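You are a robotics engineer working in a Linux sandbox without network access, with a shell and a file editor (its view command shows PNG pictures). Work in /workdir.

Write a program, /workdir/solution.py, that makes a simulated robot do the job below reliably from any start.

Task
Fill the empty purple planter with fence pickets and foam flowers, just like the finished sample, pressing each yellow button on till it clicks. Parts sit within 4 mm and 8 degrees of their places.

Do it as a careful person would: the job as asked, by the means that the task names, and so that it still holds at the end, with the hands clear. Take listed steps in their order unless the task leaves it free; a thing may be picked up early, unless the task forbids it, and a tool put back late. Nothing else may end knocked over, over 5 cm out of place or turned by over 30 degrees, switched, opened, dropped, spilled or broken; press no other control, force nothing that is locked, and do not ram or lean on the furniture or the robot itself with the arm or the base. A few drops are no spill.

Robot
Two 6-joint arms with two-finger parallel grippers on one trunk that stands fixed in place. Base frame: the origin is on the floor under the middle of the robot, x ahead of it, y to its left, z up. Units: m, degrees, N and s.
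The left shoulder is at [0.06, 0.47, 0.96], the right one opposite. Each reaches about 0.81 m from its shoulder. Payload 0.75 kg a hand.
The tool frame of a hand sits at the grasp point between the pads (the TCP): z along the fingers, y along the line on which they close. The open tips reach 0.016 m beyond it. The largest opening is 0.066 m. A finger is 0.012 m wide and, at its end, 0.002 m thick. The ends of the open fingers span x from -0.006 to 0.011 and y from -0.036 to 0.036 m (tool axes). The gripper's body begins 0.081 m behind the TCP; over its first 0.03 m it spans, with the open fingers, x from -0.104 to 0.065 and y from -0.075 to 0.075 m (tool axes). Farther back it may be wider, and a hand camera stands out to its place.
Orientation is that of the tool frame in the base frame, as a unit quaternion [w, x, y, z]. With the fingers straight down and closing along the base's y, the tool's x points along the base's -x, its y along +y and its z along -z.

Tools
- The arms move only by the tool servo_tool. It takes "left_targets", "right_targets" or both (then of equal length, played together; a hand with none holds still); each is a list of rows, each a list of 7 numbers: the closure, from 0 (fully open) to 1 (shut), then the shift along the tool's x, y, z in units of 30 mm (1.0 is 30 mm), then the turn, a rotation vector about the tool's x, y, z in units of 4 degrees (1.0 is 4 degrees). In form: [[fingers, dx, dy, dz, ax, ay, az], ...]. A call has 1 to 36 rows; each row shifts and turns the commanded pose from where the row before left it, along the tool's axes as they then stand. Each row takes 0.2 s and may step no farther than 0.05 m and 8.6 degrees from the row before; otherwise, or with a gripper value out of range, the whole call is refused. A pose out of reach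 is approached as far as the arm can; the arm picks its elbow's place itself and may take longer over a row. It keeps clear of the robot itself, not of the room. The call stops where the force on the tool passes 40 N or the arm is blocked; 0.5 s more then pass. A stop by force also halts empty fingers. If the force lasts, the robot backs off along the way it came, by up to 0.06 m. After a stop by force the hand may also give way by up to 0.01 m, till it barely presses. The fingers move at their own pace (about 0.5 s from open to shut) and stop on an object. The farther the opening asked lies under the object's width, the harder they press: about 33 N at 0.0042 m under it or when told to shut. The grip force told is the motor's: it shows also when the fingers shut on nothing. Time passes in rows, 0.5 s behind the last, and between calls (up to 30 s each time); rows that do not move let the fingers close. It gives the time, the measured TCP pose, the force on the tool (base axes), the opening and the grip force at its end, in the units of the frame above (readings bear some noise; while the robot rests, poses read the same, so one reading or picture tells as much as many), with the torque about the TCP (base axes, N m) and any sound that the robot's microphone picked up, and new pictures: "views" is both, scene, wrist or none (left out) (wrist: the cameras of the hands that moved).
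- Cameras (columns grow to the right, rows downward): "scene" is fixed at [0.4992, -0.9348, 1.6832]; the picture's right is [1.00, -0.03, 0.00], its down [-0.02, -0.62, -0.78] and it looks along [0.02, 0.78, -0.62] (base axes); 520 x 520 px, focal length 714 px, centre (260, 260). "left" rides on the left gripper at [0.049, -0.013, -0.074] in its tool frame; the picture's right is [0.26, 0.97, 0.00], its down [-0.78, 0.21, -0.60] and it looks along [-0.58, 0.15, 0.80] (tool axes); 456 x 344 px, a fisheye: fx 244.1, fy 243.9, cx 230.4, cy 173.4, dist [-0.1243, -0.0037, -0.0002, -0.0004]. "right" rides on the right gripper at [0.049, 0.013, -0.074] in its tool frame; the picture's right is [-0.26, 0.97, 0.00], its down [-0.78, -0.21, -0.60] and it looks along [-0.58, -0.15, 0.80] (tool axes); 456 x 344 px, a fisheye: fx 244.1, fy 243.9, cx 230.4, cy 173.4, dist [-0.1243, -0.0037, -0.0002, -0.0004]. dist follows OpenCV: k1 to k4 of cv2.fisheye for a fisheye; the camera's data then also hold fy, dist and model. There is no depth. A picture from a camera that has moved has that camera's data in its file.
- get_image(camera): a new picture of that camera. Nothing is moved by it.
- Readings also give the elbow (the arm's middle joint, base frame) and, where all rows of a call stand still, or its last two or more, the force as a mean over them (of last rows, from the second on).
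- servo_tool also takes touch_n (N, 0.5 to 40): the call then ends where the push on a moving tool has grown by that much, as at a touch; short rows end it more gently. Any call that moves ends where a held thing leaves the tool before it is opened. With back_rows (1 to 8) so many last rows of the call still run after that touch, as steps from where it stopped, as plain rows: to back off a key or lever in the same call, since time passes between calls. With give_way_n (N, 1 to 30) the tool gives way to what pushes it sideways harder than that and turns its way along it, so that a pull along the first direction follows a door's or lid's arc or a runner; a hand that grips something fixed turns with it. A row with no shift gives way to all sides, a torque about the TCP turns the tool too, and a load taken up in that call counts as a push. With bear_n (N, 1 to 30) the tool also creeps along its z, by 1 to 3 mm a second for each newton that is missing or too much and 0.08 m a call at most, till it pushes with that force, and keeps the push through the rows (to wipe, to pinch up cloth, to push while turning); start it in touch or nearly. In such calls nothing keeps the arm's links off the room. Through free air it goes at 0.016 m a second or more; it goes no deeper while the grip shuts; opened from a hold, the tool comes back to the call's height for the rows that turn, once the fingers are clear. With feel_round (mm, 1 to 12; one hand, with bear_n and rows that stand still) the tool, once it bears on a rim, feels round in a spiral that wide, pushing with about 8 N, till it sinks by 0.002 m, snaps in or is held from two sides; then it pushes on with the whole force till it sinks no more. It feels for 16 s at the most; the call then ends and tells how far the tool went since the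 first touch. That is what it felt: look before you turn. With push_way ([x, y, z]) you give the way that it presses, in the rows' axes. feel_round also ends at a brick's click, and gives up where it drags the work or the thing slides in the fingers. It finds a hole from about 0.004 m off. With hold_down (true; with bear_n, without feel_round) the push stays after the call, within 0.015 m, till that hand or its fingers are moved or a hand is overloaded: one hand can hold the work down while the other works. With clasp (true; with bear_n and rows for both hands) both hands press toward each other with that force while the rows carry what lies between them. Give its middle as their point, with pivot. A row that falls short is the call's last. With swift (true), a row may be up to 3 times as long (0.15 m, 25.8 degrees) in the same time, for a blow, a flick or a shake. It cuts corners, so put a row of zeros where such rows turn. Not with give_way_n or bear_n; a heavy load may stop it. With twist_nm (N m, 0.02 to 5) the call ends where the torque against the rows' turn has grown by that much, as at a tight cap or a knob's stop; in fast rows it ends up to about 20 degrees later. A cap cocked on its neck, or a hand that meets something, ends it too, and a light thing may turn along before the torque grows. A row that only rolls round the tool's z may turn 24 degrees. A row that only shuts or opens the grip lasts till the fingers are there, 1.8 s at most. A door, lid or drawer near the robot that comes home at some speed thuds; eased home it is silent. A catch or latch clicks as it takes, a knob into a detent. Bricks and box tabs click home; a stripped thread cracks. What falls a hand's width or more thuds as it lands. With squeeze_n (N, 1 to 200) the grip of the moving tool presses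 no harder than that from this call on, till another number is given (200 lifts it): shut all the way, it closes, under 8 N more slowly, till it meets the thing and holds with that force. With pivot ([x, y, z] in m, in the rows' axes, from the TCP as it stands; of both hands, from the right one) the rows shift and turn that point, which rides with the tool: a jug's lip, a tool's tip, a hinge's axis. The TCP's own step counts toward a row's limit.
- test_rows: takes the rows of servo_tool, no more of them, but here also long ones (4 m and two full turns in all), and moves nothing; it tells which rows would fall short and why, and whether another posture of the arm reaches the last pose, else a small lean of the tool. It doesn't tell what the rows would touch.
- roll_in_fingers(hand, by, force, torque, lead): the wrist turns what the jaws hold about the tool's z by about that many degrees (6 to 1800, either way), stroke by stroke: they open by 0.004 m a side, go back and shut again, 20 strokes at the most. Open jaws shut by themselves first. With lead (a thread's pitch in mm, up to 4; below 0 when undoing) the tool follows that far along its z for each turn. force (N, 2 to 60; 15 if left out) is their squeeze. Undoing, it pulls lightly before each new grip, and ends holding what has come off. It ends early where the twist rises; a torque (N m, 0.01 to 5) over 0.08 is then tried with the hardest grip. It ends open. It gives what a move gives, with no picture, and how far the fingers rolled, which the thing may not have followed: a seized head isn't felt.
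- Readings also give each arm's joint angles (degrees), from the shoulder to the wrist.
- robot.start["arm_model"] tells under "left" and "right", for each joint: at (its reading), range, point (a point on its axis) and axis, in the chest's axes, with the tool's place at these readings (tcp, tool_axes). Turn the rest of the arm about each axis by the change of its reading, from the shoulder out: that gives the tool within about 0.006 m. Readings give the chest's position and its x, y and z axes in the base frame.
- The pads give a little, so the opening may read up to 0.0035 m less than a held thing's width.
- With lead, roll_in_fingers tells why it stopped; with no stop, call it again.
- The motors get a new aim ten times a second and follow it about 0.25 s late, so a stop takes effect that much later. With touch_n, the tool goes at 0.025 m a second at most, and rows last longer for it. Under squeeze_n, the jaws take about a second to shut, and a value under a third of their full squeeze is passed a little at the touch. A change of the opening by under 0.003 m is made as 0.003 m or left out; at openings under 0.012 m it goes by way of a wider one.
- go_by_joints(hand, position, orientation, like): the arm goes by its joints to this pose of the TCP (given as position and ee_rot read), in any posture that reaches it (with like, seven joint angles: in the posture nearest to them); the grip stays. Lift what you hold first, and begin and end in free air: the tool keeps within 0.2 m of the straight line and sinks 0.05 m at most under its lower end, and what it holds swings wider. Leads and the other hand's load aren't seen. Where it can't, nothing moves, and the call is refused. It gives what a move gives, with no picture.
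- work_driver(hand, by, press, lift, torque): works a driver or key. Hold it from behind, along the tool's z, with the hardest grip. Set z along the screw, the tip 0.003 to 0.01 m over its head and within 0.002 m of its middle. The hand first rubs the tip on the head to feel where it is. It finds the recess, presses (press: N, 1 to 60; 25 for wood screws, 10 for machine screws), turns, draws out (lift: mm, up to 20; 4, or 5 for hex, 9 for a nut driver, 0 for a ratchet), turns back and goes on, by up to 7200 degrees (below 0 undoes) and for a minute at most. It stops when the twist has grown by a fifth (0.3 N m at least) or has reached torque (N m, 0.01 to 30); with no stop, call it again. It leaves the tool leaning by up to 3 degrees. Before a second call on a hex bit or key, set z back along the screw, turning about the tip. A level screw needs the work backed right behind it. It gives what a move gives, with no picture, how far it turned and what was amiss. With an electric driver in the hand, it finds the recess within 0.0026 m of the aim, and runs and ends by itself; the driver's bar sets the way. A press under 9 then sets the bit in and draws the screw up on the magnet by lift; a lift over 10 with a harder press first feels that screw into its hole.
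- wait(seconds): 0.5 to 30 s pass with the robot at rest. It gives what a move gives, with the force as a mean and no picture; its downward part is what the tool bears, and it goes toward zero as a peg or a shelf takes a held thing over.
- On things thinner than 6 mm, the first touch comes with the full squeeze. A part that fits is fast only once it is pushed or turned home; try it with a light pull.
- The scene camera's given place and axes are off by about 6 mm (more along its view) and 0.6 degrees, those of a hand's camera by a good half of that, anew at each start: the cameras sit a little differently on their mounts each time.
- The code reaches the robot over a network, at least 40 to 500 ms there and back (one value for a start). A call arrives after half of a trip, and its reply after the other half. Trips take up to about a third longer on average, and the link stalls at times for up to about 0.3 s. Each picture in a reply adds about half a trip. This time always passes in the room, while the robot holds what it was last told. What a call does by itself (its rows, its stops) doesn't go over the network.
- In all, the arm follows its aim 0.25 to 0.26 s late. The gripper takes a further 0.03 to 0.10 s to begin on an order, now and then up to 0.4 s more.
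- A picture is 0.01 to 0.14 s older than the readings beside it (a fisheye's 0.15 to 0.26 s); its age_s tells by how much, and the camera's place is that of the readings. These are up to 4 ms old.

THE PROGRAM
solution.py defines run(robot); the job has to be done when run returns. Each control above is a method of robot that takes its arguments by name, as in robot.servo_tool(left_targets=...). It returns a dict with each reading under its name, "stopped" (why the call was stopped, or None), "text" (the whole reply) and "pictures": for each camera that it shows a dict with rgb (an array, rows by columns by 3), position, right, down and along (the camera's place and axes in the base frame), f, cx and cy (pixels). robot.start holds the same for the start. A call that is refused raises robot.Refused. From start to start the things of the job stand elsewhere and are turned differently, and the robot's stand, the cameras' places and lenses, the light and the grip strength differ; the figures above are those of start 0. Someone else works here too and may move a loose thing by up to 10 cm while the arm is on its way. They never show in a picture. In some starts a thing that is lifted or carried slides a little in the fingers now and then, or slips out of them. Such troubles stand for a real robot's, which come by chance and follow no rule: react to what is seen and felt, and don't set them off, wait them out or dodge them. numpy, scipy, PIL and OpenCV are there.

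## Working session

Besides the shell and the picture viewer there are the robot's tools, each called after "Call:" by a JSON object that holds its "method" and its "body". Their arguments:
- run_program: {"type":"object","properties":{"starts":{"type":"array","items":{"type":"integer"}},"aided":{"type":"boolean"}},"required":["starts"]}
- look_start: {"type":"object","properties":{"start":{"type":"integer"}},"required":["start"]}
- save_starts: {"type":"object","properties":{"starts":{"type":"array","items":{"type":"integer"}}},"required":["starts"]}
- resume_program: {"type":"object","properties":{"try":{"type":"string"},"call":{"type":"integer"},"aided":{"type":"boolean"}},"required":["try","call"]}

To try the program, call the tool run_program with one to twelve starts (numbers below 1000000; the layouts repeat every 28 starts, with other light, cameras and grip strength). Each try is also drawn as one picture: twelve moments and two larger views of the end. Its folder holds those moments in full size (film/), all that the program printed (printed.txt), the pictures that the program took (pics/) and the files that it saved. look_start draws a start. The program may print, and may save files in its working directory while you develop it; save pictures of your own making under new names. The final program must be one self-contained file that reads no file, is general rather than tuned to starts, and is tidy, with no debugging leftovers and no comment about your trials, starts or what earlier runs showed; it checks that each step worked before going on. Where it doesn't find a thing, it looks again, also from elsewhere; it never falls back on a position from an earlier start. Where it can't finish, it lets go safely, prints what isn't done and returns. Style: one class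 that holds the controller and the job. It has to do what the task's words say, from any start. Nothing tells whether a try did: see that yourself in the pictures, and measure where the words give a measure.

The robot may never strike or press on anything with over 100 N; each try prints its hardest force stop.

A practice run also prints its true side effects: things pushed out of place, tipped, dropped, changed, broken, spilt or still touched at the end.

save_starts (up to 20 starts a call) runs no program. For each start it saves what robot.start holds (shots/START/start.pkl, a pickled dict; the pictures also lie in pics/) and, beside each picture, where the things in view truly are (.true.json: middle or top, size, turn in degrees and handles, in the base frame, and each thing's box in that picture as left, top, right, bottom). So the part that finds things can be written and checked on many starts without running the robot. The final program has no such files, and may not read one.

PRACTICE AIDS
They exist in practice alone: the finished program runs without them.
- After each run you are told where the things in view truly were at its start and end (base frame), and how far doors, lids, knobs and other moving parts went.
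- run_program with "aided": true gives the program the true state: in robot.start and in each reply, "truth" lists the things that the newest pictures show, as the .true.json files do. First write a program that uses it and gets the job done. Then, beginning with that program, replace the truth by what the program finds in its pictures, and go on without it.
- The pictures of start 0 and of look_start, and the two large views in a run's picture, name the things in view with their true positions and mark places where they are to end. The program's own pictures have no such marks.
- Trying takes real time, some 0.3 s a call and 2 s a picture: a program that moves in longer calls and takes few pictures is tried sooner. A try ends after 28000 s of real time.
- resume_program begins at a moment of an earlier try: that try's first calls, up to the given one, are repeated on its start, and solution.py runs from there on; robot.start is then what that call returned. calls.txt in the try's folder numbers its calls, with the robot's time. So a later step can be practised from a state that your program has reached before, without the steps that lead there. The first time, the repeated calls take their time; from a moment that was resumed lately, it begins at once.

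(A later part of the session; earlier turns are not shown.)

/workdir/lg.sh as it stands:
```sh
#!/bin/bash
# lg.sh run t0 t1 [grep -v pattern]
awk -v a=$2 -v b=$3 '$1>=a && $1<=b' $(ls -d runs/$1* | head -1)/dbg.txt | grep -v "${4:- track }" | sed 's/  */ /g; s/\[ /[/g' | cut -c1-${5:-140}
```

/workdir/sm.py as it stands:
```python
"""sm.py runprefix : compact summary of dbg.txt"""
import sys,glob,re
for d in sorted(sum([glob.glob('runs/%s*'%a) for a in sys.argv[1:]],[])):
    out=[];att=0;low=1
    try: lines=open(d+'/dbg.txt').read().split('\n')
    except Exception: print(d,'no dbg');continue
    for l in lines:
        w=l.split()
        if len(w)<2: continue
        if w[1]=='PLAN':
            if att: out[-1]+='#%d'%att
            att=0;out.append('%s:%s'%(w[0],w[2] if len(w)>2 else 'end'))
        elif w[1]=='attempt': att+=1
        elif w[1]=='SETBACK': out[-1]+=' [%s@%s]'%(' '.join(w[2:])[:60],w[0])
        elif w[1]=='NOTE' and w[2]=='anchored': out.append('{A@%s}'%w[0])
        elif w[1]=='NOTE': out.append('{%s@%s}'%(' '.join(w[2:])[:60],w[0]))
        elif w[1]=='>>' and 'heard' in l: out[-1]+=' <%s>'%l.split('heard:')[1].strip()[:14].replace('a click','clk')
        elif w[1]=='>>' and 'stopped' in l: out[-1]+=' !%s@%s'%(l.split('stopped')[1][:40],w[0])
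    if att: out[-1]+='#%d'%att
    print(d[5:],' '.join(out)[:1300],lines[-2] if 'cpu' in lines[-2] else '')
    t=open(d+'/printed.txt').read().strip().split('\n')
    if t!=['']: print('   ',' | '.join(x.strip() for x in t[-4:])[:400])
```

Call:
{"method": "run_program", "body": {"starts": [258,259,260,261,262,263,264,265,266,267,268,280], "aided": true}}

```text
start 258: the program ran to its end; ended at 1015 s after 817 calls; force stops 0; side effects: none; picture: runs/040_start258/film.png
truly, at the start (base frame, m): doll planter middle [0.495, 0.176, 0.778], turned 91.0 degrees; short fence picket middle [0.526, -0.114, 0.816], turned -95.0 degrees; tall fence picket middle [0.521, -0.158, 0.828], turned -95.0 degrees; tall fence picket middle [0.532, -0.024, 0.828], turned -95.0 degrees; short fence picket middle [0.529, -0.069, 0.816], turned -95.0 degrees; medium flower stem middle [0.489, -0.088, 0.81], turned -95.0 degrees; foam blossom middle [0.415, -0.086, 0.764], turned -176.0 degrees; tall flower stem middle [0.484, -0.143, 0.823], turned -95.0 degrees; foam blossom middle [0.328, 0.319, 0.764], turned -89.0 degrees; short flower stem middle [0.493, -0.033, 0.799], turned -95.0 degrees; foam blossom middle [0.374, 0.145, 0.764], turned -44.0 degrees; flower button middle [0.319, 0.041, 0.766], turned 50.0 degrees; flower button middle [0.418, 0.19, 0.766], turned 72.0 degrees; flower button middle [0.337, -0.048, 0.766], turned -168.0 degrees; sample planter middle [0.441, 0.409, 0.829], turned -99.0 degrees; stick holder middle [0.511, -0.09, 0.771], turned -95.0 degrees
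truly, at the end (base frame, m): doll planter middle [0.495, 0.176, 0.778], turned 91.0 degrees; short fence picket middle [0.468, 0.243, 0.822], turned -89.0 degrees; tall fence picket middle [0.47, 0.153, 0.834], turned -90.0 degrees; tall fence picket middle [0.47, 0.198, 0.834], turned -89.0 degrees; short fence picket middle [0.472, 0.108, 0.822], turned -89.0 degrees; medium flower stem middle [0.508, 0.122, 0.819], turned -117.0 degrees; foam blossom middle [0.508, 0.122, 0.856], turned -149.0 degrees; tall flower stem middle [0.506, 0.176, 0.832], turned -14.0 degrees; foam blossom middle [0.506, 0.176, 0.881], turned -30.0 degrees; foam blossom middle [0.506, 0.231, 0.834], turned 32.0 degrees; flower button middle [0.506, 0.231, 0.844], turned 114.0 degrees; flower button middle [0.507, 0.176, 0.891], turned 8.0 degrees; flower button middle [0.508, 0.122, 0.866], turned -128.0 degrees; sample planter middle [0.441, 0.409, 0.829], turned -99.0 degrees; foam strip middle [0.629, 0.515, 0.761], turned -91.0 degrees; foam strip middle [0.633, 0.57, 0.761], turned -95.0 degrees
truly, parts that move: punch lever turns from 0 (shut) to 20 (open) degrees: -0 at the start, -0 to -0 on the way, -0 at the end; glue gun trigger slides from 0 (shut) to 10 (open) mm: -0 at the start, -0 to -0 on the way, -0 at the end; punch ram slides from 0 (shut) to 22 (open) mm: 22 at the start, 22 to 22 on the way, 22 at the end; punch catch drawer slides from 0 (shut) to 62 (open) mm: 0 at the start, 0 to 0 on the way, 0 at the end; right desk drawer slides from 0 (shut) to 320 (open) mm: 0 at the start, 0 to 0 on the way, 0 at the end

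start 259: the program ran to its end; ended at 1220 s after 869 calls; force stops 0; side effects: none; picture: runs/040_start259/film.png
truly, at the start (base frame, m): doll planter middle [0.476, 0.083, 0.778], turned -96.0 degrees; short fence picket middle [0.485, -0.18, 0.816], turned -89.0 degrees; tall fence picket middle [0.485, -0.225, 0.828], turned -89.0 degrees; tall fence picket middle [0.483, -0.09, 0.828], turned -89.0 degrees; short fence picket middle [0.484, -0.135, 0.816], turned -89.0 degrees; medium flower stem middle [0.446, -0.158, 0.81], turned -89.0 degrees; foam blossom middle [0.366, -0.035, 0.764], turned 55.0 degrees; tall flower stem middle [0.447, -0.213, 0.823], turned -89.0 degrees; foam blossom middle [0.381, 0.149, 0.764], turned 179.0 degrees; short flower stem middle [0.445, -0.103, 0.799], turned -89.0 degrees; foam blossom middle [0.307, 0.2, 0.764], turned 112.0 degrees; flower button middle [0.304, 0.066, 0.766], turned 142.0 degrees; flower button middle [0.372, -0.12, 0.766], turned 124.0 degrees; flower button middle [0.359, -0.208, 0.766], turned 86.0 degrees; sample planter middle [0.399, 0.385, 0.829], turned -73.0 degrees; stick holder middle [0.468, -0.158, 0.771], turned -89.0 degrees
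truly, at the end (base frame, m): doll planter middle [0.476, 0.083, 0.778], turned -95.0 degrees; short fence picket middle [0.493, 0.014, 0.822], turned -95.0 degrees; tall fence picket middle [0.499, 0.058, 0.834], turned -95.0 degrees; tall fence picket middle [0.502, 0.103, 0.834], turned -95.0 degrees; short fence picket middle [0.506, 0.148, 0.822], turned -95.0 degrees; medium flower stem middle [0.469, 0.139, 0.819], turned -31.0 degrees; foam blossom middle [0.469, 0.139, 0.856], turned 86.0 degrees; tall flower stem middle [0.464, 0.084, 0.832], turned -21.0 degrees; foam blossom middle [0.464, 0.083, 0.881], turned 144.0 degrees; foam blossom middle [0.459, 0.03, 0.834], turned -94.0 degrees; flower button middle [0.469, 0.139, 0.866], turned -167.0 degrees; flower button middle [0.464, 0.084, 0.891], turned 130.0 degrees; flower button middle [0.459, 0.029, 0.844], turned 13.0 degrees; sample planter middle [0.399, 0.385, 0.829], turned -73.0 degrees; foam strip middle [0.583, 0.52, 0.761], turned -95.0 degrees; foam strip middle [0.579, 0.465, 0.761], turned -91.0 degrees
truly, parts that move: glue gun trigger slides from 0 (shut) to 10 (open) mm: -0 at the start, -0 to -0 on the way, -0 at the end; punch lever turns from 0 (shut) to 20 (open) degrees: -0 at the start, -0 to -0 on the way, -0 at the end; punch ram slides from 0 (shut) to 22 (open) mm: 22 at the start, 22 to 22 on the way, 22 at the end; punch catch drawer slides from 0 (shut) to 62 (open) mm: 0 at the start, 0 to 0 on the way, 0 at the end; right desk drawer slides from 0 (shut) to 320 (open) mm: 0 at the start, 0 to 0 on the way, 0 at the end; glue gun switch slides from 0 (shut) to 9 (open) mm: 0 at the start, 0 to 0 on the way, 0 at the end

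start 260: the program ran to its end; ended at 1193 s after 827 calls; force stops 0; side effects: none; picture: runs/040_start260/film.png
truly, at the start (base frame, m): doll planter middle [0.453, 0.09, 0.778], turned -96.0 degrees; short fence picket middle [0.488, -0.153, 0.816], turned -90.0 degrees; tall fence picket middle [0.487, -0.198, 0.828], turned -90.0 degrees; tall fence picket middle [0.487, -0.063, 0.828], turned -90.0 degrees; short fence picket middle [0.488, -0.108, 0.816], turned -90.0 degrees; medium flower stem middle [0.449, -0.131, 0.81], turned -90.0 degrees; foam blossom middle [0.383, -0.064, 0.764], turned 137.0 degrees; tall flower stem middle [0.449, -0.186, 0.823], turned -90.0 degrees; foam blossom middle [0.287, 0.085, 0.764], turned -50.0 degrees; short flower stem middle [0.449, -0.076, 0.799], turned -90.0 degrees; foam blossom middle [0.289, 0.239, 0.764], turned 29.0 degrees; flower button middle [0.289, 0.01, 0.766], turned -51.0 degrees; flower button middle [0.284, -0.132, 0.766], turned -155.0 degrees; flower button middle [0.294, -0.035, 0.766], turned 147.0 degrees; sample planter middle [0.405, 0.299, 0.829], turned -76.0 degrees; glue dish middle [0.57, 0.105, 0.771], turned -90.0 degrees
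truly, at the end (base frame, m): doll planter middle [0.453, 0.091, 0.778], turned -96.0 degrees; short fence picket middle [0.468, 0.021, 0.822], turned -96.0 degrees; tall fence picket middle [0.472, 0.065, 0.834], turned -96.0 degrees; tall fence picket middle [0.479, 0.111, 0.834], turned -97.0 degrees; short fence picket middle [0.485, 0.155, 0.822], turned -96.0 degrees; medium flower stem middle [0.446, 0.146, 0.819], turned 9.0 degrees; foam blossom middle [0.446, 0.147, 0.856], turned -157.0 degrees; tall flower stem middle [0.441, 0.091, 0.832], turned -22.0 degrees; foam blossom middle [0.441, 0.091, 0.881], turned -37.0 degrees; short flower stem middle [0.435, 0.037, 0.808], turned -50.0 degrees; foam blossom middle [0.434, 0.037, 0.834], turned 93.0 degrees; flower button middle [0.441, 0.091, 0.891], turned -63.0 degrees; flower button middle [0.435, 0.037, 0.844], turned -150.0 degrees; flower button middle [0.446, 0.146, 0.866], turned 167.0 degrees; sample planter middle [0.405, 0.299, 0.829], turned -76.0 degrees; foam strip middle [0.583, 0.52, 0.761], turned -95.0 degrees
truly, parts that move: glue gun trigger slides from 0 (shut) to 10 (open) mm: -0 at the start, -0 to -0 on the way, -0 at the end; punch lever turns from 0 (shut) to 20 (open) degrees: -0 at the start, -0 to -0 on the way, -0 at the end; punch ram slides from 0 (shut) to 22 (open) mm: 22 at the start, 22 to 22 on the way, 22 at the end; punch catch drawer slides from 0 (shut) to 62 (open) mm: 0 at the start, 0 to 0 on the way, 0 at the end; right desk drawer slides from 0 (shut) to 320 (open) mm: 0 at the start, 0 to 0 on the way, 0 at the end

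start 261: the program ran to its end; ended at 1238 s after 985 calls; force stops 0; side effects: none; picture: runs/040_start261/film.png
truly, at the start (base frame, m): doll planter middle [0.451, 0.14, 0.778], turned 88.0 degrees; short fence picket middle [0.452, -0.153, 0.816], turned -77.0 degrees; tall fence picket middle [0.462, -0.197, 0.828], turned -77.0 degrees; tall fence picket middle [0.431, -0.065, 0.828], turned -77.0 degrees; short fence picket middle [0.442, -0.109, 0.816], turned -77.0 degrees; medium flower stem middle [0.409, -0.14, 0.81], turned -77.0 degrees; foam blossom middle [0.271, 0.111, 0.764], turned -47.0 degrees; tall flower stem middle [0.422, -0.193, 0.823], turned -77.0 degrees; foam blossom middle [0.344, 0.152, 0.764], turned -43.0 degrees; short flower stem middle [0.397, -0.086, 0.799], turned -77.0 degrees; foam blossom middle [0.281, 0.293, 0.764], turned -149.0 degrees; flower button middle [0.336, 0.011, 0.766], turned -43.0 degrees; flower button middle [0.301, -0.085, 0.766], turned 43.0 degrees; flower button middle [0.333, -0.174, 0.766], turned -33.0 degrees; stick holder middle [0.431, -0.135, 0.771], turned -77.0 degrees; glue gun trigger middle [0.594, -0.063, 0.775], slid to -0.0 (shut 0.0, open 0.01)
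truly, at the end (base frame, m): doll planter middle [0.451, 0.14, 0.778], turned 88.0 degrees; short fence picket middle [0.425, 0.074, 0.822], turned -92.0 degrees; tall fence picket middle [0.424, 0.119, 0.834], turned 88.0 degrees; tall fence picket middle [0.428, 0.164, 0.834], turned -92.0 degrees; short fence picket middle [0.43, 0.208, 0.822], turned -92.0 degrees; medium flower stem middle [0.461, 0.085, 0.819], turned -17.0 degrees; foam blossom middle [0.461, 0.085, 0.856], turned -92.0 degrees; tall flower stem middle [0.463, 0.14, 0.832], turned -17.0 degrees; foam blossom middle [0.464, 0.14, 0.881], turned 88.0 degrees; short flower stem middle [0.465, 0.194, 0.808], turned -35.0 degrees; foam blossom middle [0.465, 0.194, 0.834], turned -152.0 degrees; flower button middle [0.465, 0.194, 0.844], turned 19.0 degrees; flower button middle [0.463, 0.14, 0.891], turned 73.0 degrees; flower button middle [0.461, 0.085, 0.866], turned -160.0 degrees; sample planter middle [0.417, 0.381, 0.829], turned -107.0 degrees; foam strip middle [0.583, 0.52, 0.761], turned -95.0 degrees
truly, parts that move: glue gun trigger slides from 0 (shut) to 10 (open) mm: -0 at the start, -0 to -0 on the way, -0 at the end; punch lever turns from 0 (shut) to 20 (open) degrees: -0 at the start, -0 to -0 on the way, -0 at the end; punch catch drawer slides from 0 (shut) to 62 (open) mm: 0 at the start, 0 to 0 on the way, 0 at the end; punch ram slides from 0 (shut) to 22 (open) mm: 22 at the start, 22 to 22 on the way, 22 at the end; right desk drawer slides from 0 (shut) to 320 (open) mm: 0 at the start, 0 to 0 on the way, 0 at the end; glue gun switch slides from 0 (shut) to 9 (open) mm: 0 at the start, 0 to 0 on the way, 0 at the end

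start 262: the program ran to its end; ended at 1211 s after 751 calls; force stops 0; side effects: none; picture: runs/040_start262/film.png
truly, at the start (base frame, m): doll planter middle [0.473, 0.145, 0.778], turned 74.0 degrees; short fence picket middle [0.49, -0.123, 0.816], turned -109.0 degrees; tall fence picket middle [0.475, -0.166, 0.828], turned -109.0 degrees; tall fence picket middle [0.518, -0.038, 0.828], turned -109.0 degrees; short fence picket middle [0.505, -0.081, 0.816], turned -109.0 degrees; medium flower stem middle [0.461, -0.09, 0.81], turned -109.0 degrees; foam blossom middle [0.347, -0.109, 0.764], turned -91.0 degrees; tall flower stem middle [0.443, -0.142, 0.823], turned -109.0 degrees; foam blossom middle [0.353, 0.164, 0.764], turned -11.0 degrees; short flower stem middle [0.478, -0.037, 0.799], turned -109.0 degrees; foam blossom middle [0.343, 0.295, 0.764], turned -20.0 degrees; flower button middle [0.386, -0.033, 0.766], turned -19.0 degrees; flower button middle [0.32, 0.057, 0.766], turned -18.0 degrees; flower button middle [0.364, 0.041, 0.766], turned 119.0 degrees; stick holder middle [0.481, -0.097, 0.771], turned -109.0 degrees; sample planter middle [0.455, 0.399, 0.829], turned -73.0 degrees
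truly, at the end (base frame, m): doll planter middle [0.473, 0.145, 0.778], turned 74.0 degrees; short fence picket middle [0.432, 0.087, 0.822], turned -106.0 degrees; tall fence picket middle [0.441, 0.13, 0.834], turned -106.0 degrees; tall fence picket middle [0.454, 0.173, 0.834], turned -106.0 degrees; short fence picket middle [0.469, 0.216, 0.822], turned -106.0 degrees; medium flower stem middle [0.469, 0.089, 0.819], turned -135.0 degrees; foam blossom middle [0.469, 0.09, 0.856], turned -45.0 degrees; tall flower stem middle [0.485, 0.142, 0.832], turned -47.0 degrees; foam blossom middle [0.484, 0.142, 0.881], turned 75.0 degrees; foam blossom middle [0.499, 0.194, 0.834], turned 75.0 degrees; flower button middle [0.469, 0.089, 0.866], turned 23.0 degrees; flower button middle [0.499, 0.194, 0.844], turned 24.0 degrees; flower button middle [0.485, 0.142, 0.891], turned -170.0 degrees; sample planter middle [0.455, 0.399, 0.829], turned -73.0 degrees; foam strip middle [0.629, 0.515, 0.761], turned -91.0 degrees; foam strip middle [0.633, 0.57, 0.761], turned -95.0 degrees
truly, parts that move: glue gun trigger slides from 0 (shut) to 10 (open) mm: -0 at the start, -0 to -0 on the way, -0 at the end; punch lever turns from 0 (shut) to 20 (open) degrees: -0 at the start, -0 to -0 on the way, -0 at the end; punch catch drawer slides from 0 (shut) to 62 (open) mm: 0 at the start, 0 to 0 on the way, 0 at the end; right desk drawer slides from 0 (shut) to 320 (open) mm: 0 at the start, 0 to 0 on the way, 0 at the end; punch ram slides from 0 (shut) to 22 (open) mm: 22 at the start, 22 to 22 on the way, 22 at the end

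start 263: the program ran to its end; ended at 1152 s after 760 calls; force stops 0; side effects: none; picture: runs/040_start263/film.png
truly, at the start (base frame, m): doll planter middle [0.449, 0.119, 0.778], turned -86.0 degrees; short fence picket middle [0.464, -0.125, 0.816], turned -95.0 degrees; tall fence picket middle [0.46, -0.169, 0.828], turned -95.0 degrees; tall fence picket middle [0.471, -0.035, 0.828], turned -95.0 degrees; short fence picket middle [0.468, -0.08, 0.816], turned -95.0 degrees; medium flower stem middle [0.427, -0.099, 0.81], turned -95.0 degrees; foam blossom middle [0.32, -0.128, 0.764], turned -135.0 degrees; tall flower stem middle [0.423, -0.154, 0.823], turned -95.0 degrees; foam blossom middle [0.329, 0.168, 0.764], turned -26.0 degrees; short flower stem middle [0.432, -0.044, 0.799], turned -95.0 degrees; foam blossom middle [0.393, 0.259, 0.764], turned 155.0 degrees; flower button middle [0.308, 0.038, 0.766], turned -41.0 degrees; flower button middle [0.343, 0.082, 0.766], turned 43.0 degrees; flower button middle [0.273, -0.016, 0.766], turned 93.0 degrees; punch lever middle [0.617, 0.235, 0.847], turned to -0.0 degrees (shut 0.0, open 20.0); punch ram middle [0.59, 0.235, 0.794], slid to 0.022 (shut 0.0, open 0.022)
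truly, at the end (base frame, m): doll planter middle [0.449, 0.119, 0.778], turned -86.0 degrees; short fence picket middle [0.477, 0.053, 0.822], turned -86.0 degrees; tall fence picket middle [0.471, 0.143, 0.834], turned -86.0 degrees; tall fence picket middle [0.474, 0.098, 0.834], turned -86.0 degrees; short fence picket middle [0.467, 0.188, 0.822], turned -86.0 degrees; medium flower stem middle [0.433, 0.172, 0.819], turned -28.0 degrees; foam blossom middle [0.433, 0.172, 0.856], turned -86.0 degrees; foam blossom middle [0.437, 0.117, 0.881], turned 34.0 degrees; foam blossom middle [0.44, 0.064, 0.834], turned 94.0 degrees; flower button middle [0.44, 0.063, 0.844], turned 25.0 degrees; flower button middle [0.433, 0.172, 0.866], turned 90.0 degrees; flower button middle [0.437, 0.118, 0.891], turned 45.0 degrees; sample planter middle [0.392, 0.407, 0.829], turned -94.0 degrees; foam strip middle [0.583, 0.52, 0.761], turned -95.0 degrees; foam strip middle [0.579, 0.465, 0.761], turned -91.0 degrees; foam strip middle [0.575, 0.41, 0.761], turned -87.0 degrees
truly, parts that move: punch lever turns from 0 (shut) to 20 (open) degrees: -0 at the start, -0 to -0 on the way, -0 at the end; punch ram slides from 0 (shut) to 22 (open) mm: 22 at the start, 22 to 22 on the way, 22 at the end; glue gun trigger slides from 0 (shut) to 10 (open) mm: -0 at the start, -0 to -0 on the way, -0 at the end; punch catch drawer slides from 0 (shut) to 62 (open) mm: 0 at the start, 0 to 0 on the way, 0 at the end; right desk drawer slides from 0 (shut) to 320 (open) mm: 0 at the start, 0 to 0 on the way, 0 at the end

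start 264: the program ran to its end; ended at 1120 s after 853 calls; force stops 0; side effects: none; picture: runs/040_start264/film.png
truly, at the start (base frame, m): doll planter middle [0.437, 0.104, 0.778], turned -90.0 degrees; short fence picket middle [0.474, -0.144, 0.816], turned -82.0 degrees; tall fence picket middle [0.479, -0.189, 0.828], turned -82.0 degrees; tall fence picket middle [0.461, -0.055, 0.828], turned -82.0 degrees; short fence picket middle [0.468, -0.1, 0.816], turned -82.0 degrees; medium flower stem middle [0.433, -0.127, 0.81], turned -82.0 degrees; foam blossom middle [0.342, 0.163, 0.764], turned 1.0 degrees; tall flower stem middle [0.44, -0.182, 0.823], turned -82.0 degrees; foam blossom middle [0.361, 0.091, 0.764], turned -2.0 degrees; short flower stem middle [0.425, -0.073, 0.799], turned -82.0 degrees; foam blossom middle [0.265, 0.152, 0.764], turned 97.0 degrees; flower button middle [0.306, -0.015, 0.766], turned -144.0 degrees; flower button middle [0.309, 0.083, 0.766], turned -98.0 degrees; flower button middle [0.351, -0.113, 0.766], turned 90.0 degrees; stick holder middle [0.454, -0.124, 0.771], turned -82.0 degrees; glue gun trigger middle [0.594, -0.063, 0.775], slid to -0.0 (shut 0.0, open 0.01)
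truly, at the end (base frame, m): doll planter middle [0.437, 0.104, 0.778], turned -90.0 degrees; short fence picket middle [0.46, 0.173, 0.822], turned -90.0 degrees; tall fence picket middle [0.463, 0.082, 0.834], turned -90.0 degrees; tall fence picket middle [0.459, 0.127, 0.834], turned -90.0 degrees; short fence picket middle [0.462, 0.037, 0.822], turned -90.0 degrees; medium flower stem middle [0.424, 0.159, 0.819], turned -36.0 degrees; foam blossom middle [0.423, 0.159, 0.856], turned -31.0 degrees; foam blossom middle [0.424, 0.108, 0.881], turned -30.0 degrees; foam blossom middle [0.426, 0.049, 0.834], turned -97.0 degrees; flower button middle [0.424, 0.159, 0.866], turned -86.0 degrees; flower button middle [0.423, 0.108, 0.891], turned 101.0 degrees; sample planter middle [0.419, 0.396, 0.829], turned -73.0 degrees; foam strip middle [0.583, 0.52, 0.761], turned -95.0 degrees; foam strip middle [0.579, 0.465, 0.761], turned -91.0 degrees; foam strip middle [0.575, 0.41, 0.761], turned -87.0 degrees
truly, parts that move: glue gun trigger slides from 0 (shut) to 10 (open) mm: -0 at the start, -0 to -0 on the way, -0 at the end; punch lever turns from 0 (shut) to 20 (open) degrees: -0 at the start, -0 to -0 on the way, -0 at the end; punch ram slides from 0 (shut) to 22 (open) mm: 22 at the start, 22 to 22 on the way, 22 at the end; punch catch drawer slides from 0 (shut) to 62 (open) mm: 0 at the start, 0 to 0 on the way, 0 at the end; right desk drawer slides from 0 (shut) to 320 (open) mm: 0 at the start, 0 to 0 on the way, 0 at the end

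start 265: the program ran to its end; ended at 927 s after 648 calls; force stops 0; side effects: none; picture: runs/040_start265/film.png
truly, at the start (base frame, m): doll planter middle [0.445, -0.017, 0.778], turned -99.0 degrees; short fence picket middle [0.354, -0.264, 0.816], turned -120.0 degrees; tall fence picket middle [0.331, -0.303, 0.828], turned -120.0 degrees; tall fence picket middle [0.399, -0.186, 0.828], turned -120.0 degrees; short fence picket middle [0.377, -0.225, 0.816], turned -120.0 degrees; medium flower stem middle [0.332, -0.225, 0.81], turned -120.0 degrees; foam blossom middle [0.259, 0.031, 0.764], turned -27.0 degrees; tall flower stem middle [0.304, -0.273, 0.823], turned -120.0 degrees; foam blossom middle [0.338, -0.028, 0.764], turned -25.0 degrees; short flower stem middle [0.36, -0.178, 0.799], turned -120.0 degrees; foam blossom middle [0.341, 0.083, 0.764], turned 171.0 degrees; flower button middle [0.605, -0.284, 0.766], turned 177.0 degrees; flower button middle [0.469, 0.103, 0.766], turned -71.0 degrees; flower button middle [0.36, -0.092, 0.766], turned 65.0 degrees; stick holder middle [0.351, -0.236, 0.771], turned -120.0 degrees; sample planter middle [0.35, 0.274, 0.829], turned -101.0 degrees
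truly, at the end (base frame, m): doll planter middle [0.445, -0.017, 0.778], turned -99.0 degrees; short fence picket middle [0.46, -0.087, 0.822], turned 81.0 degrees; tall fence picket middle [0.466, -0.043, 0.834], turned -99.0 degrees; tall fence picket middle [0.472, 0.001, 0.834], turned -100.0 degrees; short fence picket middle [0.479, 0.047, 0.822], turned 81.0 degrees; medium flower stem middle [0.441, 0.039, 0.819], turned -56.0 degrees; foam blossom middle [0.441, 0.039, 0.856], turned 142.0 degrees; tall flower stem middle [0.433, -0.015, 0.832], turned -83.0 degrees; foam blossom middle [0.433, -0.015, 0.881], turned -37.0 degrees; short flower stem middle [0.425, -0.07, 0.808], turned -159.0 degrees; foam blossom middle [0.425, -0.069, 0.834], turned 82.0 degrees; flower button middle [0.441, 0.039, 0.866], turned -130.0 degrees; flower button middle [0.433, -0.015, 0.891], turned -68.0 degrees; flower button middle [0.425, -0.07, 0.844], turned 32.0 degrees; sample planter middle [0.35, 0.274, 0.829], turned -101.0 degrees; stick holder middle [0.352, -0.236, 0.771], turned -120.0 degrees
truly, parts that move: glue gun trigger slides from 0 (shut) to 10 (open) mm: -0 at the start, -0 to -0 on the way, -0 at the end; punch lever turns from 0 (shut) to 20 (open) degrees: -0 at the start, -0 to -0 on the way, -0 at the end; punch ram slides from 0 (shut) to 22 (open) mm: 22 at the start, 22 to 22 on the way, 22 at the end; punch catch drawer slides from 0 (shut) to 62 (open) mm: 0 at the start, 0 to 0 on the way, 0 at the end; right desk drawer slides from 0 (shut) to 320 (open) mm: 0 at the start, 0 to 0 on the way, 0 at the end; glue gun switch slides from 0 (shut) to 9 (open) mm: 0 at the start, 0 to 0 on the way, 0 at the end

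start 266: the program ran to its end; ended at 1335 s after 1049 calls; force stops 0; side effects: none; picture: runs/040_start266/film.png
truly, at the start (base frame, m): doll planter middle [0.517, 0.178, 0.778], turned -82.0 degrees; short fence picket middle [0.53, -0.121, 0.816], turned -90.0 degrees; tall fence picket middle [0.529, -0.166, 0.828], turned -90.0 degrees; tall fence picket middle [0.529, -0.031, 0.828], turned -90.0 degrees; short fence picket middle [0.53, -0.076, 0.816], turned -90.0 degrees; medium flower stem middle [0.491, -0.098, 0.81], turned -90.0 degrees; foam blossom middle [0.352, 0.149, 0.764], turned 134.0 degrees; tall flower stem middle [0.491, -0.153, 0.823], turned -90.0 degrees; foam blossom middle [0.338, 0.271, 0.764], turned 80.0 degrees; short flower stem middle [0.491, -0.043, 0.799], turned -90.0 degrees; foam blossom middle [0.418, 0.236, 0.764], turned -83.0 degrees; flower button middle [0.346, -0.081, 0.766], turned 40.0 degrees; flower button middle [0.427, -0.126, 0.766], turned -152.0 degrees; flower button middle [0.427, 0.083, 0.766], turned 86.0 degrees; stick holder middle [0.513, -0.098, 0.771], turned -90.0 degrees; sample planter middle [0.437, 0.436, 0.829], turned -71.0 degrees
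truly, at the end (base frame, m): doll planter middle [0.516, 0.179, 0.778], turned -81.0 degrees; short fence picket middle [0.548, 0.115, 0.822], turned -81.0 degrees; tall fence picket middle [0.536, 0.204, 0.834], turned -81.0 degrees; tall fence picket middle [0.543, 0.16, 0.834], turned -81.0 degrees; short fence picket middle [0.53, 0.249, 0.822], turned -82.0 degrees; medium flower stem middle [0.496, 0.231, 0.819], turned -18.0 degrees; foam blossom middle [0.496, 0.231, 0.856], turned 158.0 degrees; tall flower stem middle [0.502, 0.179, 0.832], turned -66.0 degrees; foam blossom middle [0.5, 0.181, 0.881], turned 99.0 degrees; short flower stem middle [0.513, 0.122, 0.808], turned -66.0 degrees; foam blossom middle [0.514, 0.122, 0.834], turned -22.0 degrees; flower button middle [0.513, 0.122, 0.844], turned 107.0 degrees; flower button middle [0.5, 0.181, 0.891], turned -160.0 degrees; flower button middle [0.496, 0.231, 0.866], turned 168.0 degrees; sample planter middle [0.437, 0.436, 0.829], turned -71.0 degrees; foam strip middle [0.629, 0.515, 0.761], turned -91.0 degrees
truly, parts that move: punch lever turns from 0 (shut) to 20 (open) degrees: -0 at the start, -0 to -0 on the way, -0 at the end; glue gun trigger slides from 0 (shut) to 10 (open) mm: -0 at the start, -0 to -0 on the way, -0 at the end; punch ram slides from 0 (shut) to 22 (open) mm: 22 at the start, 22 to 22 on the way, 22 at the end; glue gun switch slides from 0 (shut) to 9 (open) mm: 0 at the start, 0 to 0 on the way, 0 at the end; punch catch drawer slides from 0 (shut) to 62 (open) mm: 0 at the start, 0 to 0 on the way, 0 at the end; right desk drawer slides from 0 (shut) to 320 (open) mm: 0 at the start, 0 to 0 on the way, 0 at the end

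start 267: the program ran to its end; ended at 1078 s after 717 calls; force stops 0; side effects: none; picture: runs/040_start267/film.png
truly, at the start (base frame, m): doll planter middle [0.51, 0.032, 0.778], turned -74.0 degrees; short fence picket middle [0.501, -0.226, 0.816], turned -85.0 degrees; tall fence picket middle [0.504, -0.271, 0.828], turned -85.0 degrees; tall fence picket middle [0.493, -0.136, 0.828], turned -85.0 degrees; short fence picket middle [0.497, -0.181, 0.816], turned -85.0 degrees; medium flower stem middle [0.46, -0.207, 0.81], turned -85.0 degrees; foam blossom middle [0.346, 0.023, 0.764], turned -3.0 degrees; tall flower stem middle [0.465, -0.262, 0.823], turned -85.0 degrees; foam blossom middle [0.4, 0.153, 0.764], turned 29.0 degrees; short flower stem middle [0.456, -0.152, 0.799], turned -85.0 degrees; foam blossom middle [0.327, 0.134, 0.764], turned -16.0 degrees; flower button middle [0.594, -0.28, 0.766], turned 23.0 degrees; flower button middle [0.484, 0.179, 0.766], turned -10.0 degrees; flower button middle [0.325, -0.227, 0.766], turned -137.0 degrees; sample planter middle [0.46, 0.319, 0.829], turned -66.0 degrees; stick holder middle [0.482, -0.205, 0.771], turned -85.0 degrees
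truly, at the end (base frame, m): doll planter middle [0.51, 0.032, 0.778], turned -74.0 degrees; short fence picket middle [0.514, 0.103, 0.822], turned -75.0 degrees; tall fence picket middle [0.539, 0.017, 0.834], turned -75.0 degrees; tall fence picket middle [0.524, 0.06, 0.834], turned -74.0 degrees; short fence picket middle [0.549, -0.027, 0.822], turned -74.0 degrees; medium flower stem middle [0.484, 0.082, 0.819], turned -29.0 degrees; foam blossom middle [0.484, 0.081, 0.856], turned 45.0 degrees; tall flower stem middle [0.5, 0.03, 0.832], turned -106.0 degrees; foam blossom middle [0.502, 0.032, 0.881], turned -14.0 degrees; short flower stem middle [0.514, -0.023, 0.809], turned -90.0 degrees; foam blossom middle [0.514, -0.022, 0.834], turned -79.0 degrees; flower button middle [0.502, 0.032, 0.891], turned 96.0 degrees; flower button middle [0.484, 0.082, 0.866], turned -28.0 degrees; flower button middle [0.515, -0.022, 0.844], turned -79.0 degrees; sample planter middle [0.46, 0.319, 0.829], turned -66.0 degrees; foam strip middle [0.633, 0.47, 0.761], turned -95.0 degrees
truly, parts that move: glue gun trigger slides from 0 (shut) to 10 (open) mm: -0 at the start, -0 to -0 on the way, -0 at the end; punch lever turns from 0 (shut) to 20 (open) degrees: -0 at the start, -0 to -0 on the way, -0 at the end; glue gun switch slides from 0 (shut) to 9 (open) mm: 0 at the start, 0 to 0 on the way, 0 at the end; punch ram slides from 0 (shut) to 22 (open) mm: 22 at the start, 22 to 22 on the way, 22 at the end; punch catch drawer slides from 0 (shut) to 62 (open) mm: 0 at the start, 0 to 0 on the way, 0 at the end; right desk drawer slides from 0 (shut) to 320 (open) mm: 0 at the start, 0 to 0 on the way, 0 at the end

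start 268: the program ran to its end; ended at 1065 s after 791 calls; force stops 0; side effects: none; picture: runs/040_start268/film.png
truly, at the start (base frame, m): doll planter middle [0.449, 0.068, 0.778], turned -94.0 degrees; short fence picket middle [0.48, -0.167, 0.816], turned -89.0 degrees; tall fence picket middle [0.48, -0.212, 0.828], turned -89.0 degrees; tall fence picket middle [0.478, -0.077, 0.828], turned -89.0 degrees; short fence picket middle [0.48, -0.122, 0.816], turned -89.0 degrees; medium flower stem middle [0.441, -0.145, 0.81], turned -89.0 degrees; foam blossom middle [0.312, 0.06, 0.764], turned 180.0 degrees; tall flower stem middle [0.442, -0.2, 0.823], turned -89.0 degrees; foam blossom middle [0.308, 0.179, 0.764], turned -123.0 degrees; short flower stem middle [0.44, -0.09, 0.799], turned -89.0 degrees; foam blossom middle [0.469, 0.262, 0.764], turned -105.0 degrees; flower button middle [0.336, -0.135, 0.766], turned -57.0 degrees; flower button middle [0.361, 0.105, 0.766], turned 91.0 degrees; flower button middle [0.258, -0.03, 0.766], turned 4.0 degrees; sample planter middle [0.35, 0.354, 0.829], turned -85.0 degrees; stick holder middle [0.463, -0.144, 0.771], turned -89.0 degrees
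truly, at the end (base frame, m): doll planter middle [0.449, 0.068, 0.778], turned -94.0 degrees; short fence picket middle [0.467, -0.001, 0.822], turned -95.0 degrees; tall fence picket middle [0.474, 0.088, 0.834], turned -94.0 degrees; tall fence picket middle [0.469, 0.043, 0.834], turned -94.0 degrees; short fence picket middle [0.478, 0.133, 0.822], turned -93.0 degrees; foam blossom middle [0.441, 0.123, 0.856], turned -155.0 degrees; foam blossom middle [0.436, 0.07, 0.881], turned -154.0 degrees; short flower stem middle [0.432, 0.014, 0.808], turned -71.0 degrees; foam blossom middle [0.432, 0.013, 0.834], turned 31.0 degrees; flower button middle [0.432, 0.014, 0.844], turned -132.0 degrees; flower button middle [0.441, 0.123, 0.866], turned 170.0 degrees; flower button middle [0.436, 0.069, 0.891], turned 77.0 degrees; sample planter middle [0.35, 0.354, 0.829], turned -85.0 degrees; foam strip middle [0.583, 0.52, 0.761], turned -95.0 degrees; foam strip middle [0.579, 0.465, 0.761], turned -91.0 degrees; foam strip middle [0.575, 0.41, 0.761], turned -87.0 degrees
truly, parts that move: glue gun trigger slides from 0 (shut) to 10 (open) mm: -0 at the start, -0 to -0 on the way, -0 at the end; punch lever turns from 0 (shut) to 20 (open) degrees: -0 at the start, -0 to -0 on the way, -0 at the end; punch ram slides from 0 (shut) to 22 (open) mm: 22 at the start, 22 to 22 on the way, 22 at the end; punch catch drawer slides from 0 (shut) to 62 (open) mm: 0 at the start, 0 to 0 on the way, 0 at the end; glue gun switch slides from 0 (shut) to 9 (open) mm: 0 at the start, 0 to 0 on the way, 0 at the end

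start 280: the program ran to its end; ended at 1066 s after 695 calls; force stops 0; side effects: none; picture: runs/040_start280/film.png
truly, at the start (base frame, m): doll planter middle [0.496, 0.136, 0.778], turned -87.0 degrees; short fence picket middle [0.519, -0.11, 0.816], turned -82.0 degrees; tall fence picket middle [0.524, -0.155, 0.828], turned -82.0 degrees; tall fence picket middle [0.506, -0.021, 0.828], turned -82.0 degrees; short fence picket middle [0.513, -0.066, 0.816], turned -82.0 degrees; medium flower stem middle [0.477, -0.093, 0.81], turned -82.0 degrees; foam blossom middle [0.326, -0.126, 0.764], turned 18.0 degrees; tall flower stem middle [0.485, -0.148, 0.823], turned -82.0 degrees; foam blossom middle [0.345, 0.111, 0.764], turned -89.0 degrees; short flower stem middle [0.47, -0.039, 0.799], turned -82.0 degrees; foam blossom middle [0.344, 0.332, 0.764], turned 165.0 degrees; flower button middle [0.323, -0.018, 0.766], turned 89.0 degrees; flower button middle [0.424, 0.098, 0.766], turned -158.0 degrees; flower button middle [0.395, 0.05, 0.766], turned 89.0 degrees; stick holder middle [0.499, -0.09, 0.771], turned -82.0 degrees; sample planter middle [0.472, 0.38, 0.829], turned -120.0 degrees
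truly, at the end (base frame, m): doll planter middle [0.496, 0.136, 0.778], turned -87.0 degrees; short fence picket middle [0.524, 0.07, 0.822], turned -87.0 degrees; tall fence picket middle [0.521, 0.115, 0.834], turned -86.0 degrees; tall fence picket middle [0.516, 0.16, 0.834], turned -87.0 degrees; short fence picket middle [0.516, 0.204, 0.822], turned -87.0 degrees; foam blossom middle [0.482, 0.19, 0.856], turned 98.0 degrees; tall flower stem middle [0.484, 0.135, 0.832], turned -21.0 degrees; foam blossom middle [0.484, 0.135, 0.881], turned -26.0 degrees; short flower stem middle [0.487, 0.081, 0.808], turned -56.0 degrees; foam blossom middle [0.488, 0.081, 0.834], turned 94.0 degrees; flower button middle [0.481, 0.19, 0.866], turned 143.0 degrees; flower button middle [0.484, 0.135, 0.891], turned -170.0 degrees; flower button middle [0.487, 0.081, 0.844], turned 139.0 degrees; sample planter middle [0.472, 0.38, 0.829], turned -120.0 degrees; foam strip middle [0.629, 0.515, 0.761], turned -91.0 degrees; foam strip middle [0.633, 0.57, 0.761], turned -95.0 degrees
truly, parts that move: glue gun trigger slides from 0 (shut) to 10 (open) mm: -0 at the start, -0 to -0 on the way, -0 at the end; punch lever turns from 0 (shut) to 20 (open) degrees: -0 at the start, -0 to -0 on the way, -0 at the end; punch ram slides from 0 (shut) to 22 (open) mm: 22 at the start, 22 to 22 on the way, 22 at the end; punch catch drawer slides from 0 (shut) to 62 (open) mm: 0 at the start, 0 to 0 on the way, 0 at the end; right desk drawer slides from 0 (shut) to 320 (open) mm: 0 at the start, 0 to 0 on the way, 0 at the end
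```

```bash
cd /workdir; python3 sm.py 040 | grep -v "Not done" | sed 's/=[0-9]*//g' | cut -c1-1100
```

```text
040_start258 70:mst-55:L36/4#1 148:sst+55:L31/4#1 208:rbl+55:L0/42#1 253:tst+0:L56/8#1 313:tpi+22:L42/20#2 377:spi-67:R36/20>h-67 {eased 1.11@401}#2 446:spi-67:L48/20#2 528:pbl-55:L31/42#1 573:tpi-22:R36/20>h-67 {eased 4.0@594}#1 626:tpi-22:L56/20#1 688:spi+67:R42/20>h-67 {eased 1.49@707}#1 732:spi+67:L48/20#1 792:bbu+55:L0/17 <snap>#1 839:bbu-55:L10/17 [the button has moved@851] 851:bbu-55:L10/17 <snap>#2 909:obl+0:L0/42#1 953:bbu+0:L31/17 <snap>#1 1001:end 1015 cpu 113.03
040_start259 72:mst-55:R48/8#6 217:spi-67:R48/20>p+67#1 268:spi-67:L18/20#1 331:tpi-22:R42/20>p+67#1 392:tpi-22:L25/20#1 454:tst+0:R42/8#3 557:tpi+22:R42/20>p+67#1 614:tpi+22:L25/20#1 674:spi+67:R48/20#2 758:pbl-55:L10/42#1 811:bbu-55:L0/17 <snap>#1 856:sst+55:R25/4#1 913:rbl+55:L42/42#1 977:obl+0:L10/42#1 1019:bbu+0:L31/17 [the button is not where it should be@1031] {attitude 0 [0.98 0.83 0.98]@1084} 1084:bbu+0:L18/17 <snap>#1 1139:bbu+55:R25/17 <snap>#1 1196:end 1220 cpu 114.58
040_start260 77:sst+55:R25/4#1 133:mst-55:L48/8#1 212:spi-67:R42/20>p+67#1 288:spi-67:L18/20#1 357:tpi-22:R42/20>p+67#1 416:tpi-22:L18/20#1 480:tst+0:R42/8#1 542:rbl+55:L10/42#1 602:tpi+22:R42/20>p+67#1 662:tpi+22:L25/20#1 719:spi+67:R48/20 {eased 1.09@742}#1 788:pbl-55:L18/42#1 840:bbu-55:L0/17 <snap>#1 889:obl+0:L0/42#1 930:bbu+55:L31/17 [the button doesn't go on@1002] {set free [328.91 -64.38 782.64] 35.0 4.0@1002} {attitude 0 [1. 0.85 1. ]@1068}#2 1068:bbu+0:L0/17 <snap>#1 1118:bbu+55:R31/17 <snap>#1 1169:end 1193 cpu 121.1
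040_start261 76:sst+55:L31/4 {rack not tracked@100}#1 165:rbl+55:L0/42#1 214:tst+0:R48/8#3 299:mst-55:R36/4#1 350:spi+67:R56/20>p-67#1 410:spi+67:L0/20#1 468:tpi+22:R48/20>p-67#1 532:tpi+22:L0/20#1 589:tpi-22:R0/20>h-67 {eased 2.79@612}#1 640:spi-67:R48/20 {eased 1.3@663}#2 710:tpi-22:L25/4#8 875:bbu+55:L0/17 <snap>#1 929:pbl-55:L0/42#1 970:obl+0:L0/42#1 1019:bbu+0:L10/17 <snap>#1 1063:bbu-55:R36/17 [the button doesn't go on@1116] {set free [369.56 8.35 783.21] 35.0 0.99@1116} {attitude 0 [1. 0.85 1. ]@1180}#1 1180:bbu-55:L0/17 <snap>#1 1222:end 1238 cpu 133.04
040_start262 80:mst-55:L36/4#1 164:sst+55:L31/4#1 232:spi+67:L48/20>p-67#1 297:spi+67:L0/20#1 367:rbl+55:L0/42 [the red blossom is not where it should be@378] 400:rbl+55:L10/42#1 469:tst+0:L42/8#1 538:tpi+22:L36/20#2 632:spi-67:R48/20>h-67 {eased 1.21@658}#1 698:spi-67:L48/20#1 772:pbl-55:L25/42#1 828:tpi-22:R18/20>h-22 {eased 1.42@857}#1 893:tpi-22:L56/20#1 971:bbu+55:L0/17 <snap>#1 1028:bbu-55:L10/17 <snap>#1 1084:obl+0:L0/42#1 1147:bbu+0:L0/17 <snap>#1 1195:end 1211 cpu 110.47
040_start263 79:tpi+22:L31/20#2 183:spi-67:R18/20>h-67#1 252:spi-67:L36/20#1 321:tpi-22:R18/20>h-67#1 380:mst-55:L31/4#2 470:tpi-22:L31/20#1 531:spi+67:R0/20>h-22#1 589:spi+67:R48/20#2 674:sst+55:L18/4#1 740:rbl+55:L0/42#1 793:pbl-55:L25/42#1 850:tst+0:L48/8#1 922:bbu+55:L10/17 <snap>#1 977:bbu-55:L0/17 <snap>#1 1030:obl+0:L0/42#1 1086:bbu+0:L0/17 <snap>#1 1136:end 1152 cpu 99.94
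040_start264 73:mst-55:L36/4#1 140:tst+0:R42/8#1 214:spi-67:R48/20>p+67#3 306:spi-67:L18/20#1 360:tpi-22:R36/20>p+67#1 417:tpi-22:L18/20#1 473:tpi+22:R36/20>p+67#1 529:tpi+22:L18/20#1 588:spi+67:R42/20#2 670:sst+55:R18/4#1 714:rbl+55:L42/42 ! in row 10 (left hand): the held thing l@759 [the red blossom is not where it should be@759] 780:rbl+55:L36/42 [the red blossom is not where it should be@794] 813:rbl+55:R42/42#1 869:pbl-55:L10/42#1 919:bbu-55:L0/17 <snap>#1 962:bbu+55:L0/17 <snap>#1 1005:obl+0:L31/42#1 1049:bbu+0:L25/17 <snap>#2 1106:end 1120 cpu 116.04
040_start265 75:spi-67:R48/20>p-22#1 143:spi-67:L31/20#1 205:spi+67:R48/20#2 289:tpi-22:R36/20#1 337:tpi+22:R18/20#1 387:sst+55:R0/4#1 439:rbl+55:R18/42 [the red blossom is not where it should be@451] 479:rbl+55:R25/42#1 543:bbu+55:R10/17 <snap>#1 589:mst-55:R25/4#1 638:pbl-55:L31/42#1 697:bbu-55:R36/17 <snap>#1 758:tst+0:R18/4#1 814:obl+0:R25/42#1 854:bbu+0:L25/17 <snap>#1 903:end 927 cpu 92.43
040_start266 73:tpi+22:L42/20#2 171:sst+55:L31/4#1 230:spi+67:R25/20>h-67#2 294:spi-67:L64/20 {eased 3.7@326}#6 445:tpi-22:R25/20>h-67#1 497:tpi-22:R42/20>h-67 {eased 4.0@514}#1 542:tpi-22:R36/20>h-67 {rack not tracked@582}#1 589:tpi-22:L56/20#2 684:rbl+55:L10/42#1 724:tst+0:R18/4>h-55#1 779:tst+0:L25/4#1 838:spi+67:R25/20>h-67 {eased 1.93@861}#2 915:spi+67:L48/20#1 983:mst-55:L36/4#1 1045:pbl-55:L10/42 [the pink blossom is not where it should be@1055] 1074:pbl-55:L0/42#1 1123:bbu-55:L0/17 <snap>#1 1174:bbu+55:L18/17 <snap>#1 1222:obl+0:L0/42#1 1265:bbu+0:L36/17 <snap>#1 1320:end 1335 cpu 138.18
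040_start267 75:sst+55:R18/4#1 145:tpi-22:R48/20#1 206:spi+67:R25/20#1 265:tpi+22:R0/20>h-67#1 316:tpi+22:R36/20#1 380:spi-67:R0/20>h-67#1 426:spi-67:R56/20 ! in row 1 (right hand): the held thing l@486 [the short picket is not where it should be@486]#1 515:mst-55:R36/4#1 585:rbl+55:R25/42 ! in row 3 (right hand): the held thing l@608 [the red blossom is not where it should be@608] 639:rbl+55:R31/42#1 695:pbl-55:L10/42#1 749:tst+0:R25/4#1 807:bbu+55:R18/17 <snap>#2 877:obl+0:L36/42#1 936:bbu-55:L36/17 <snap>#1 978:bbu+0:R36/17 [the button has moved@998] 998:bbu+0:R36/17 <snap>#1 1054:end 1078 cpu 114.96
040_start268 72:mst-55:R36/4#2 145:spi-67:R48/20>p+22#3 238:spi-67:L18/20#1 308:tpi+22:R48/20#2 382:tpi-22:R25/20>p+67#1 433:tpi-22:L31/20#1 505:spi+67:R0/20>h-22#1 561:spi+67:R48/20#1 630:sst+55:R18/4#1 680:rbl+55:L10/42#1 734:pbl-55:L0/42#1 774:bbu-55:L0/17 <snap>#1 826:tst+0:R25/4#1 880:bbu+55:R18/17 <snap>#1 933:obl+0:L10/42#1 981:bbu+0:L31/17 <snap>#2 1049:end 1065 cpu 104.74
040_start280 78:tpi-22:L42/20 {eased 1.37@131}#1 173:spi-67:L48/4#1 241:tpi+22:R25/20>h-67#1 314:tpi+22:L31/4#1 380:tst+0:R48/8#1 453:spi+67:R25/20>h-67#1 521:spi+67:L48/20#1 591:sst+55:L31/4#1 647:mst-55:L36/4#1 721:pbl-55:L25/42#1 778:rbl+55:L42/42#1 831:bbu-55:L0/17 <snap>#1 892:bbu+55:L10/17 <snap>#1 942:obl+0:L0/42#1 996:bbu+0:L18/17 <snap>#1 1050:end 1066 cpu 94.8
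```

```bash
cd /workdir && ./lg.sh 040_start260 940 1003 "track\|spin" | cut -c1-170 | head -70
```

```text
942 locate 663 button *0.97/37/0.0 0.95/37/0.0 [1.04 2.19 -0.2 0.01 -0.01 -3.05]
945 locate 667 button *0.95/42/1.0 0.95/42/1.0 [0.53 1.6 0.77 -0.13 0.06 -2.43]
948 at grasp 0.85
949 opening 15.9
951 locate 672 button held 0.89/27/1.0 *1.00/27/1.0 1.00/27/1.0 [-0.64 -0.26 0.4 0. 0. 0. ]
958 locate 674 button held *0.89/27/1.0 0.88/26/1.0 0.88/26/1.0 [0. -0. -0.03 0. 0. 0. ]
961 locate 676 button held *0.52/27/0.2 0.59/27/0.1 0.59/27/0.1 [-0. 0. -0.09 0. -0. -0. ]
961 locate 676 red blossom *0.92/71/0.0 0.92/71/0.0 [0.28 0.37 -0.12 -0.37 -0.63 -0.06]
961 pin 0.52 23 [0.12 -0.54 -0.01] [-0.13 0.12 -0.9 ]
965 locate 678 button held 0.33/27/0.0 *0.44/27/0.0 0.44/27/0.0 [-0.09 0.19 -0.18 0. -0. -0. ]
967 locate 681 button held *0.41/27/0.0 0.41/27/0.0 0.41/27/0.0 [-0. 0. 0.05 -0. 0. -0. ]
967 attempt 0 0.83
968 probe [0.04 -0.86 4.16] off 0.41 step 0.0 force 0.0 [-5.3 10.4 2.9]
969 probe [-0.25 -1.21 4.1 ] off 0.83 step 0.0 force 0.0 [-10.7 15.9 0.2]
970 probe [-0.03 -1.26 4.13] off 0.72 step 0.0 force 0.0 [-6.7 9. 1.6]
970 probe [1. -0.5 4.14] off 0.62 step 0.0 force 0.0 [-3.5 4.1 1.5]
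971 probe [0.88 -0.27 3.93] off 0.62 step 0.0 force 0.0 [6.5 -10.4 2.6]
972 probe [0.53 -0.45 3.74] off 0.24 step 0.0 force 0.0 [4. -4.2 1.7]
973 probe [0.6 -0.75 3.45] off 0.30 step 2.0 force 1.6 [5.8 -9. 4.4]
974 probe [0.71 -0.27 1.15] off 0.59 step 2.0 force 0.0 [6.5 -11.3 4.7]
975 probe [0.13 -0.09 1.28] off 0.12 step 0.0 force 0.0 [-4.6 8.1 1.4]
976 probe [-0.01 -0.26 1.3 ] off 0.15 step 2.0 force 1.9 [-5. 7.4 4.1]
976 probe [0.04 -0.48 1.25] off 0.28 step 2.0 force 3.7 [-10. 17.8 4.3]
976 contact [0.04 -0.48 1.3 ]
978 locate 694 button held *0.56/27/0.0 0.56/27/0.0 0.56/27/0.0 [-0. 0. 0.01 0. -0. -0. ]
982 locate 696 button held *0.67/27/0.5 0.67/27/0.5 0.67/27/0.5 [-0. -0. -0.05 0. -0. -0. ]
982 locate 696 red blossom *0.97/70/0.0 0.97/70/0.0 [0.29 0.15 -0.35 0.16 -0.41 -0.02]
982 pin 0.68 22 [0.79 -0.1 0.05] [0.12 0.67 -1.25]
985 locate 698 button held *0.48/27/0.0 0.48/27/0.0 0.48/27/0.0 [-0. 0. -0.01 -0. -0. -0. ]
986 locate 700 button held *0.41/27/0.0 0.44/27/0.0 0.44/27/0.0 [-0. 0. 0.01 -0. -0. -0. ]
986 attempt 1 0.86
988 probe [0.93 -0.14 1.69] off 0.77 step 2.0 force 0.1 [1.9 -2. 6.8]
988 probe [-0.09 -0.33 1.74] off 0.27 step 0.0 force 0.1 [-5.3 10.5 2.7]
989 probe [-0.13 -0.25 1.8 ] off 0.32 step 2.0 force 2.0 [-7.5 10.9 6.2]
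990 probe [0.46 -0.42 1.57] off 0.33 step 2.0 force 3.7 [-7.4 12.2 6.9]
991 probe [0.15 0.19 -0.38] off 0.23 step 2.0 force 0.0 [7. -11.4 6.1]
992 probe [0.68 -0.3 -1.47] off 0.99 step 2.0 force 0.8 [8.1 -12.9 8.1]
993 probe [1. 0.28 -3.18] off 1.35 step 2.0 force 0.3 [11.4 -15.2 9.7]
994 probe [1.12 0.02 -3.62] off 1.61 step 2.0 force 1.7 [11. -16.3 10.5]
994 probe [1.34 0.44 -4.35] off 1.82 step 3.8 force 4.5 [14.1 -18.4 11.6]
994 contact [1.34 0.44 -4.34]
995 probe [2.01 0.5 -4.73] off 2.52 step 2.0 force 1.5 [13.8 -18.1 12.7]
996 probe [0.81 0.44 -5.16] off 1.44 step 3.8 force 4.6 [14.2 -17.3 15. ]
997 probe [0.32 0.2 -5.64] off 1.23 step 3.8 force 7.7 [14.1 -16.9 15.3]
998 probe [0.23 0.31 -6.48] off 1.26 step 3.8 force 10.4 [13.5 -17. 16.4]
999 probe [1.07 0.03 -6.57] off 2.11 step 3.8 force 13.8 [11.6 -17.3 19.3]
1000 probe [1.2 0.09 -7.49] off 2.37 step 3.8 force 16.4 [11.9 -14.4 20.5]
1000 probe [1.01 1.18 -9.52] off 2.14 step 3.8 force 1.6 [14.2 -16.6 21.3]
1002 locate 718 button held 0.00/26/0.0 0.35/23/0.0 0.35/23/0.0 [-0. -0. -0.01 0. -0. -0. ]
1002 SETBACK the button doesn't go on
1002 NOTE set free [328.91 -64.38 782.64] 35.0 4.0
```

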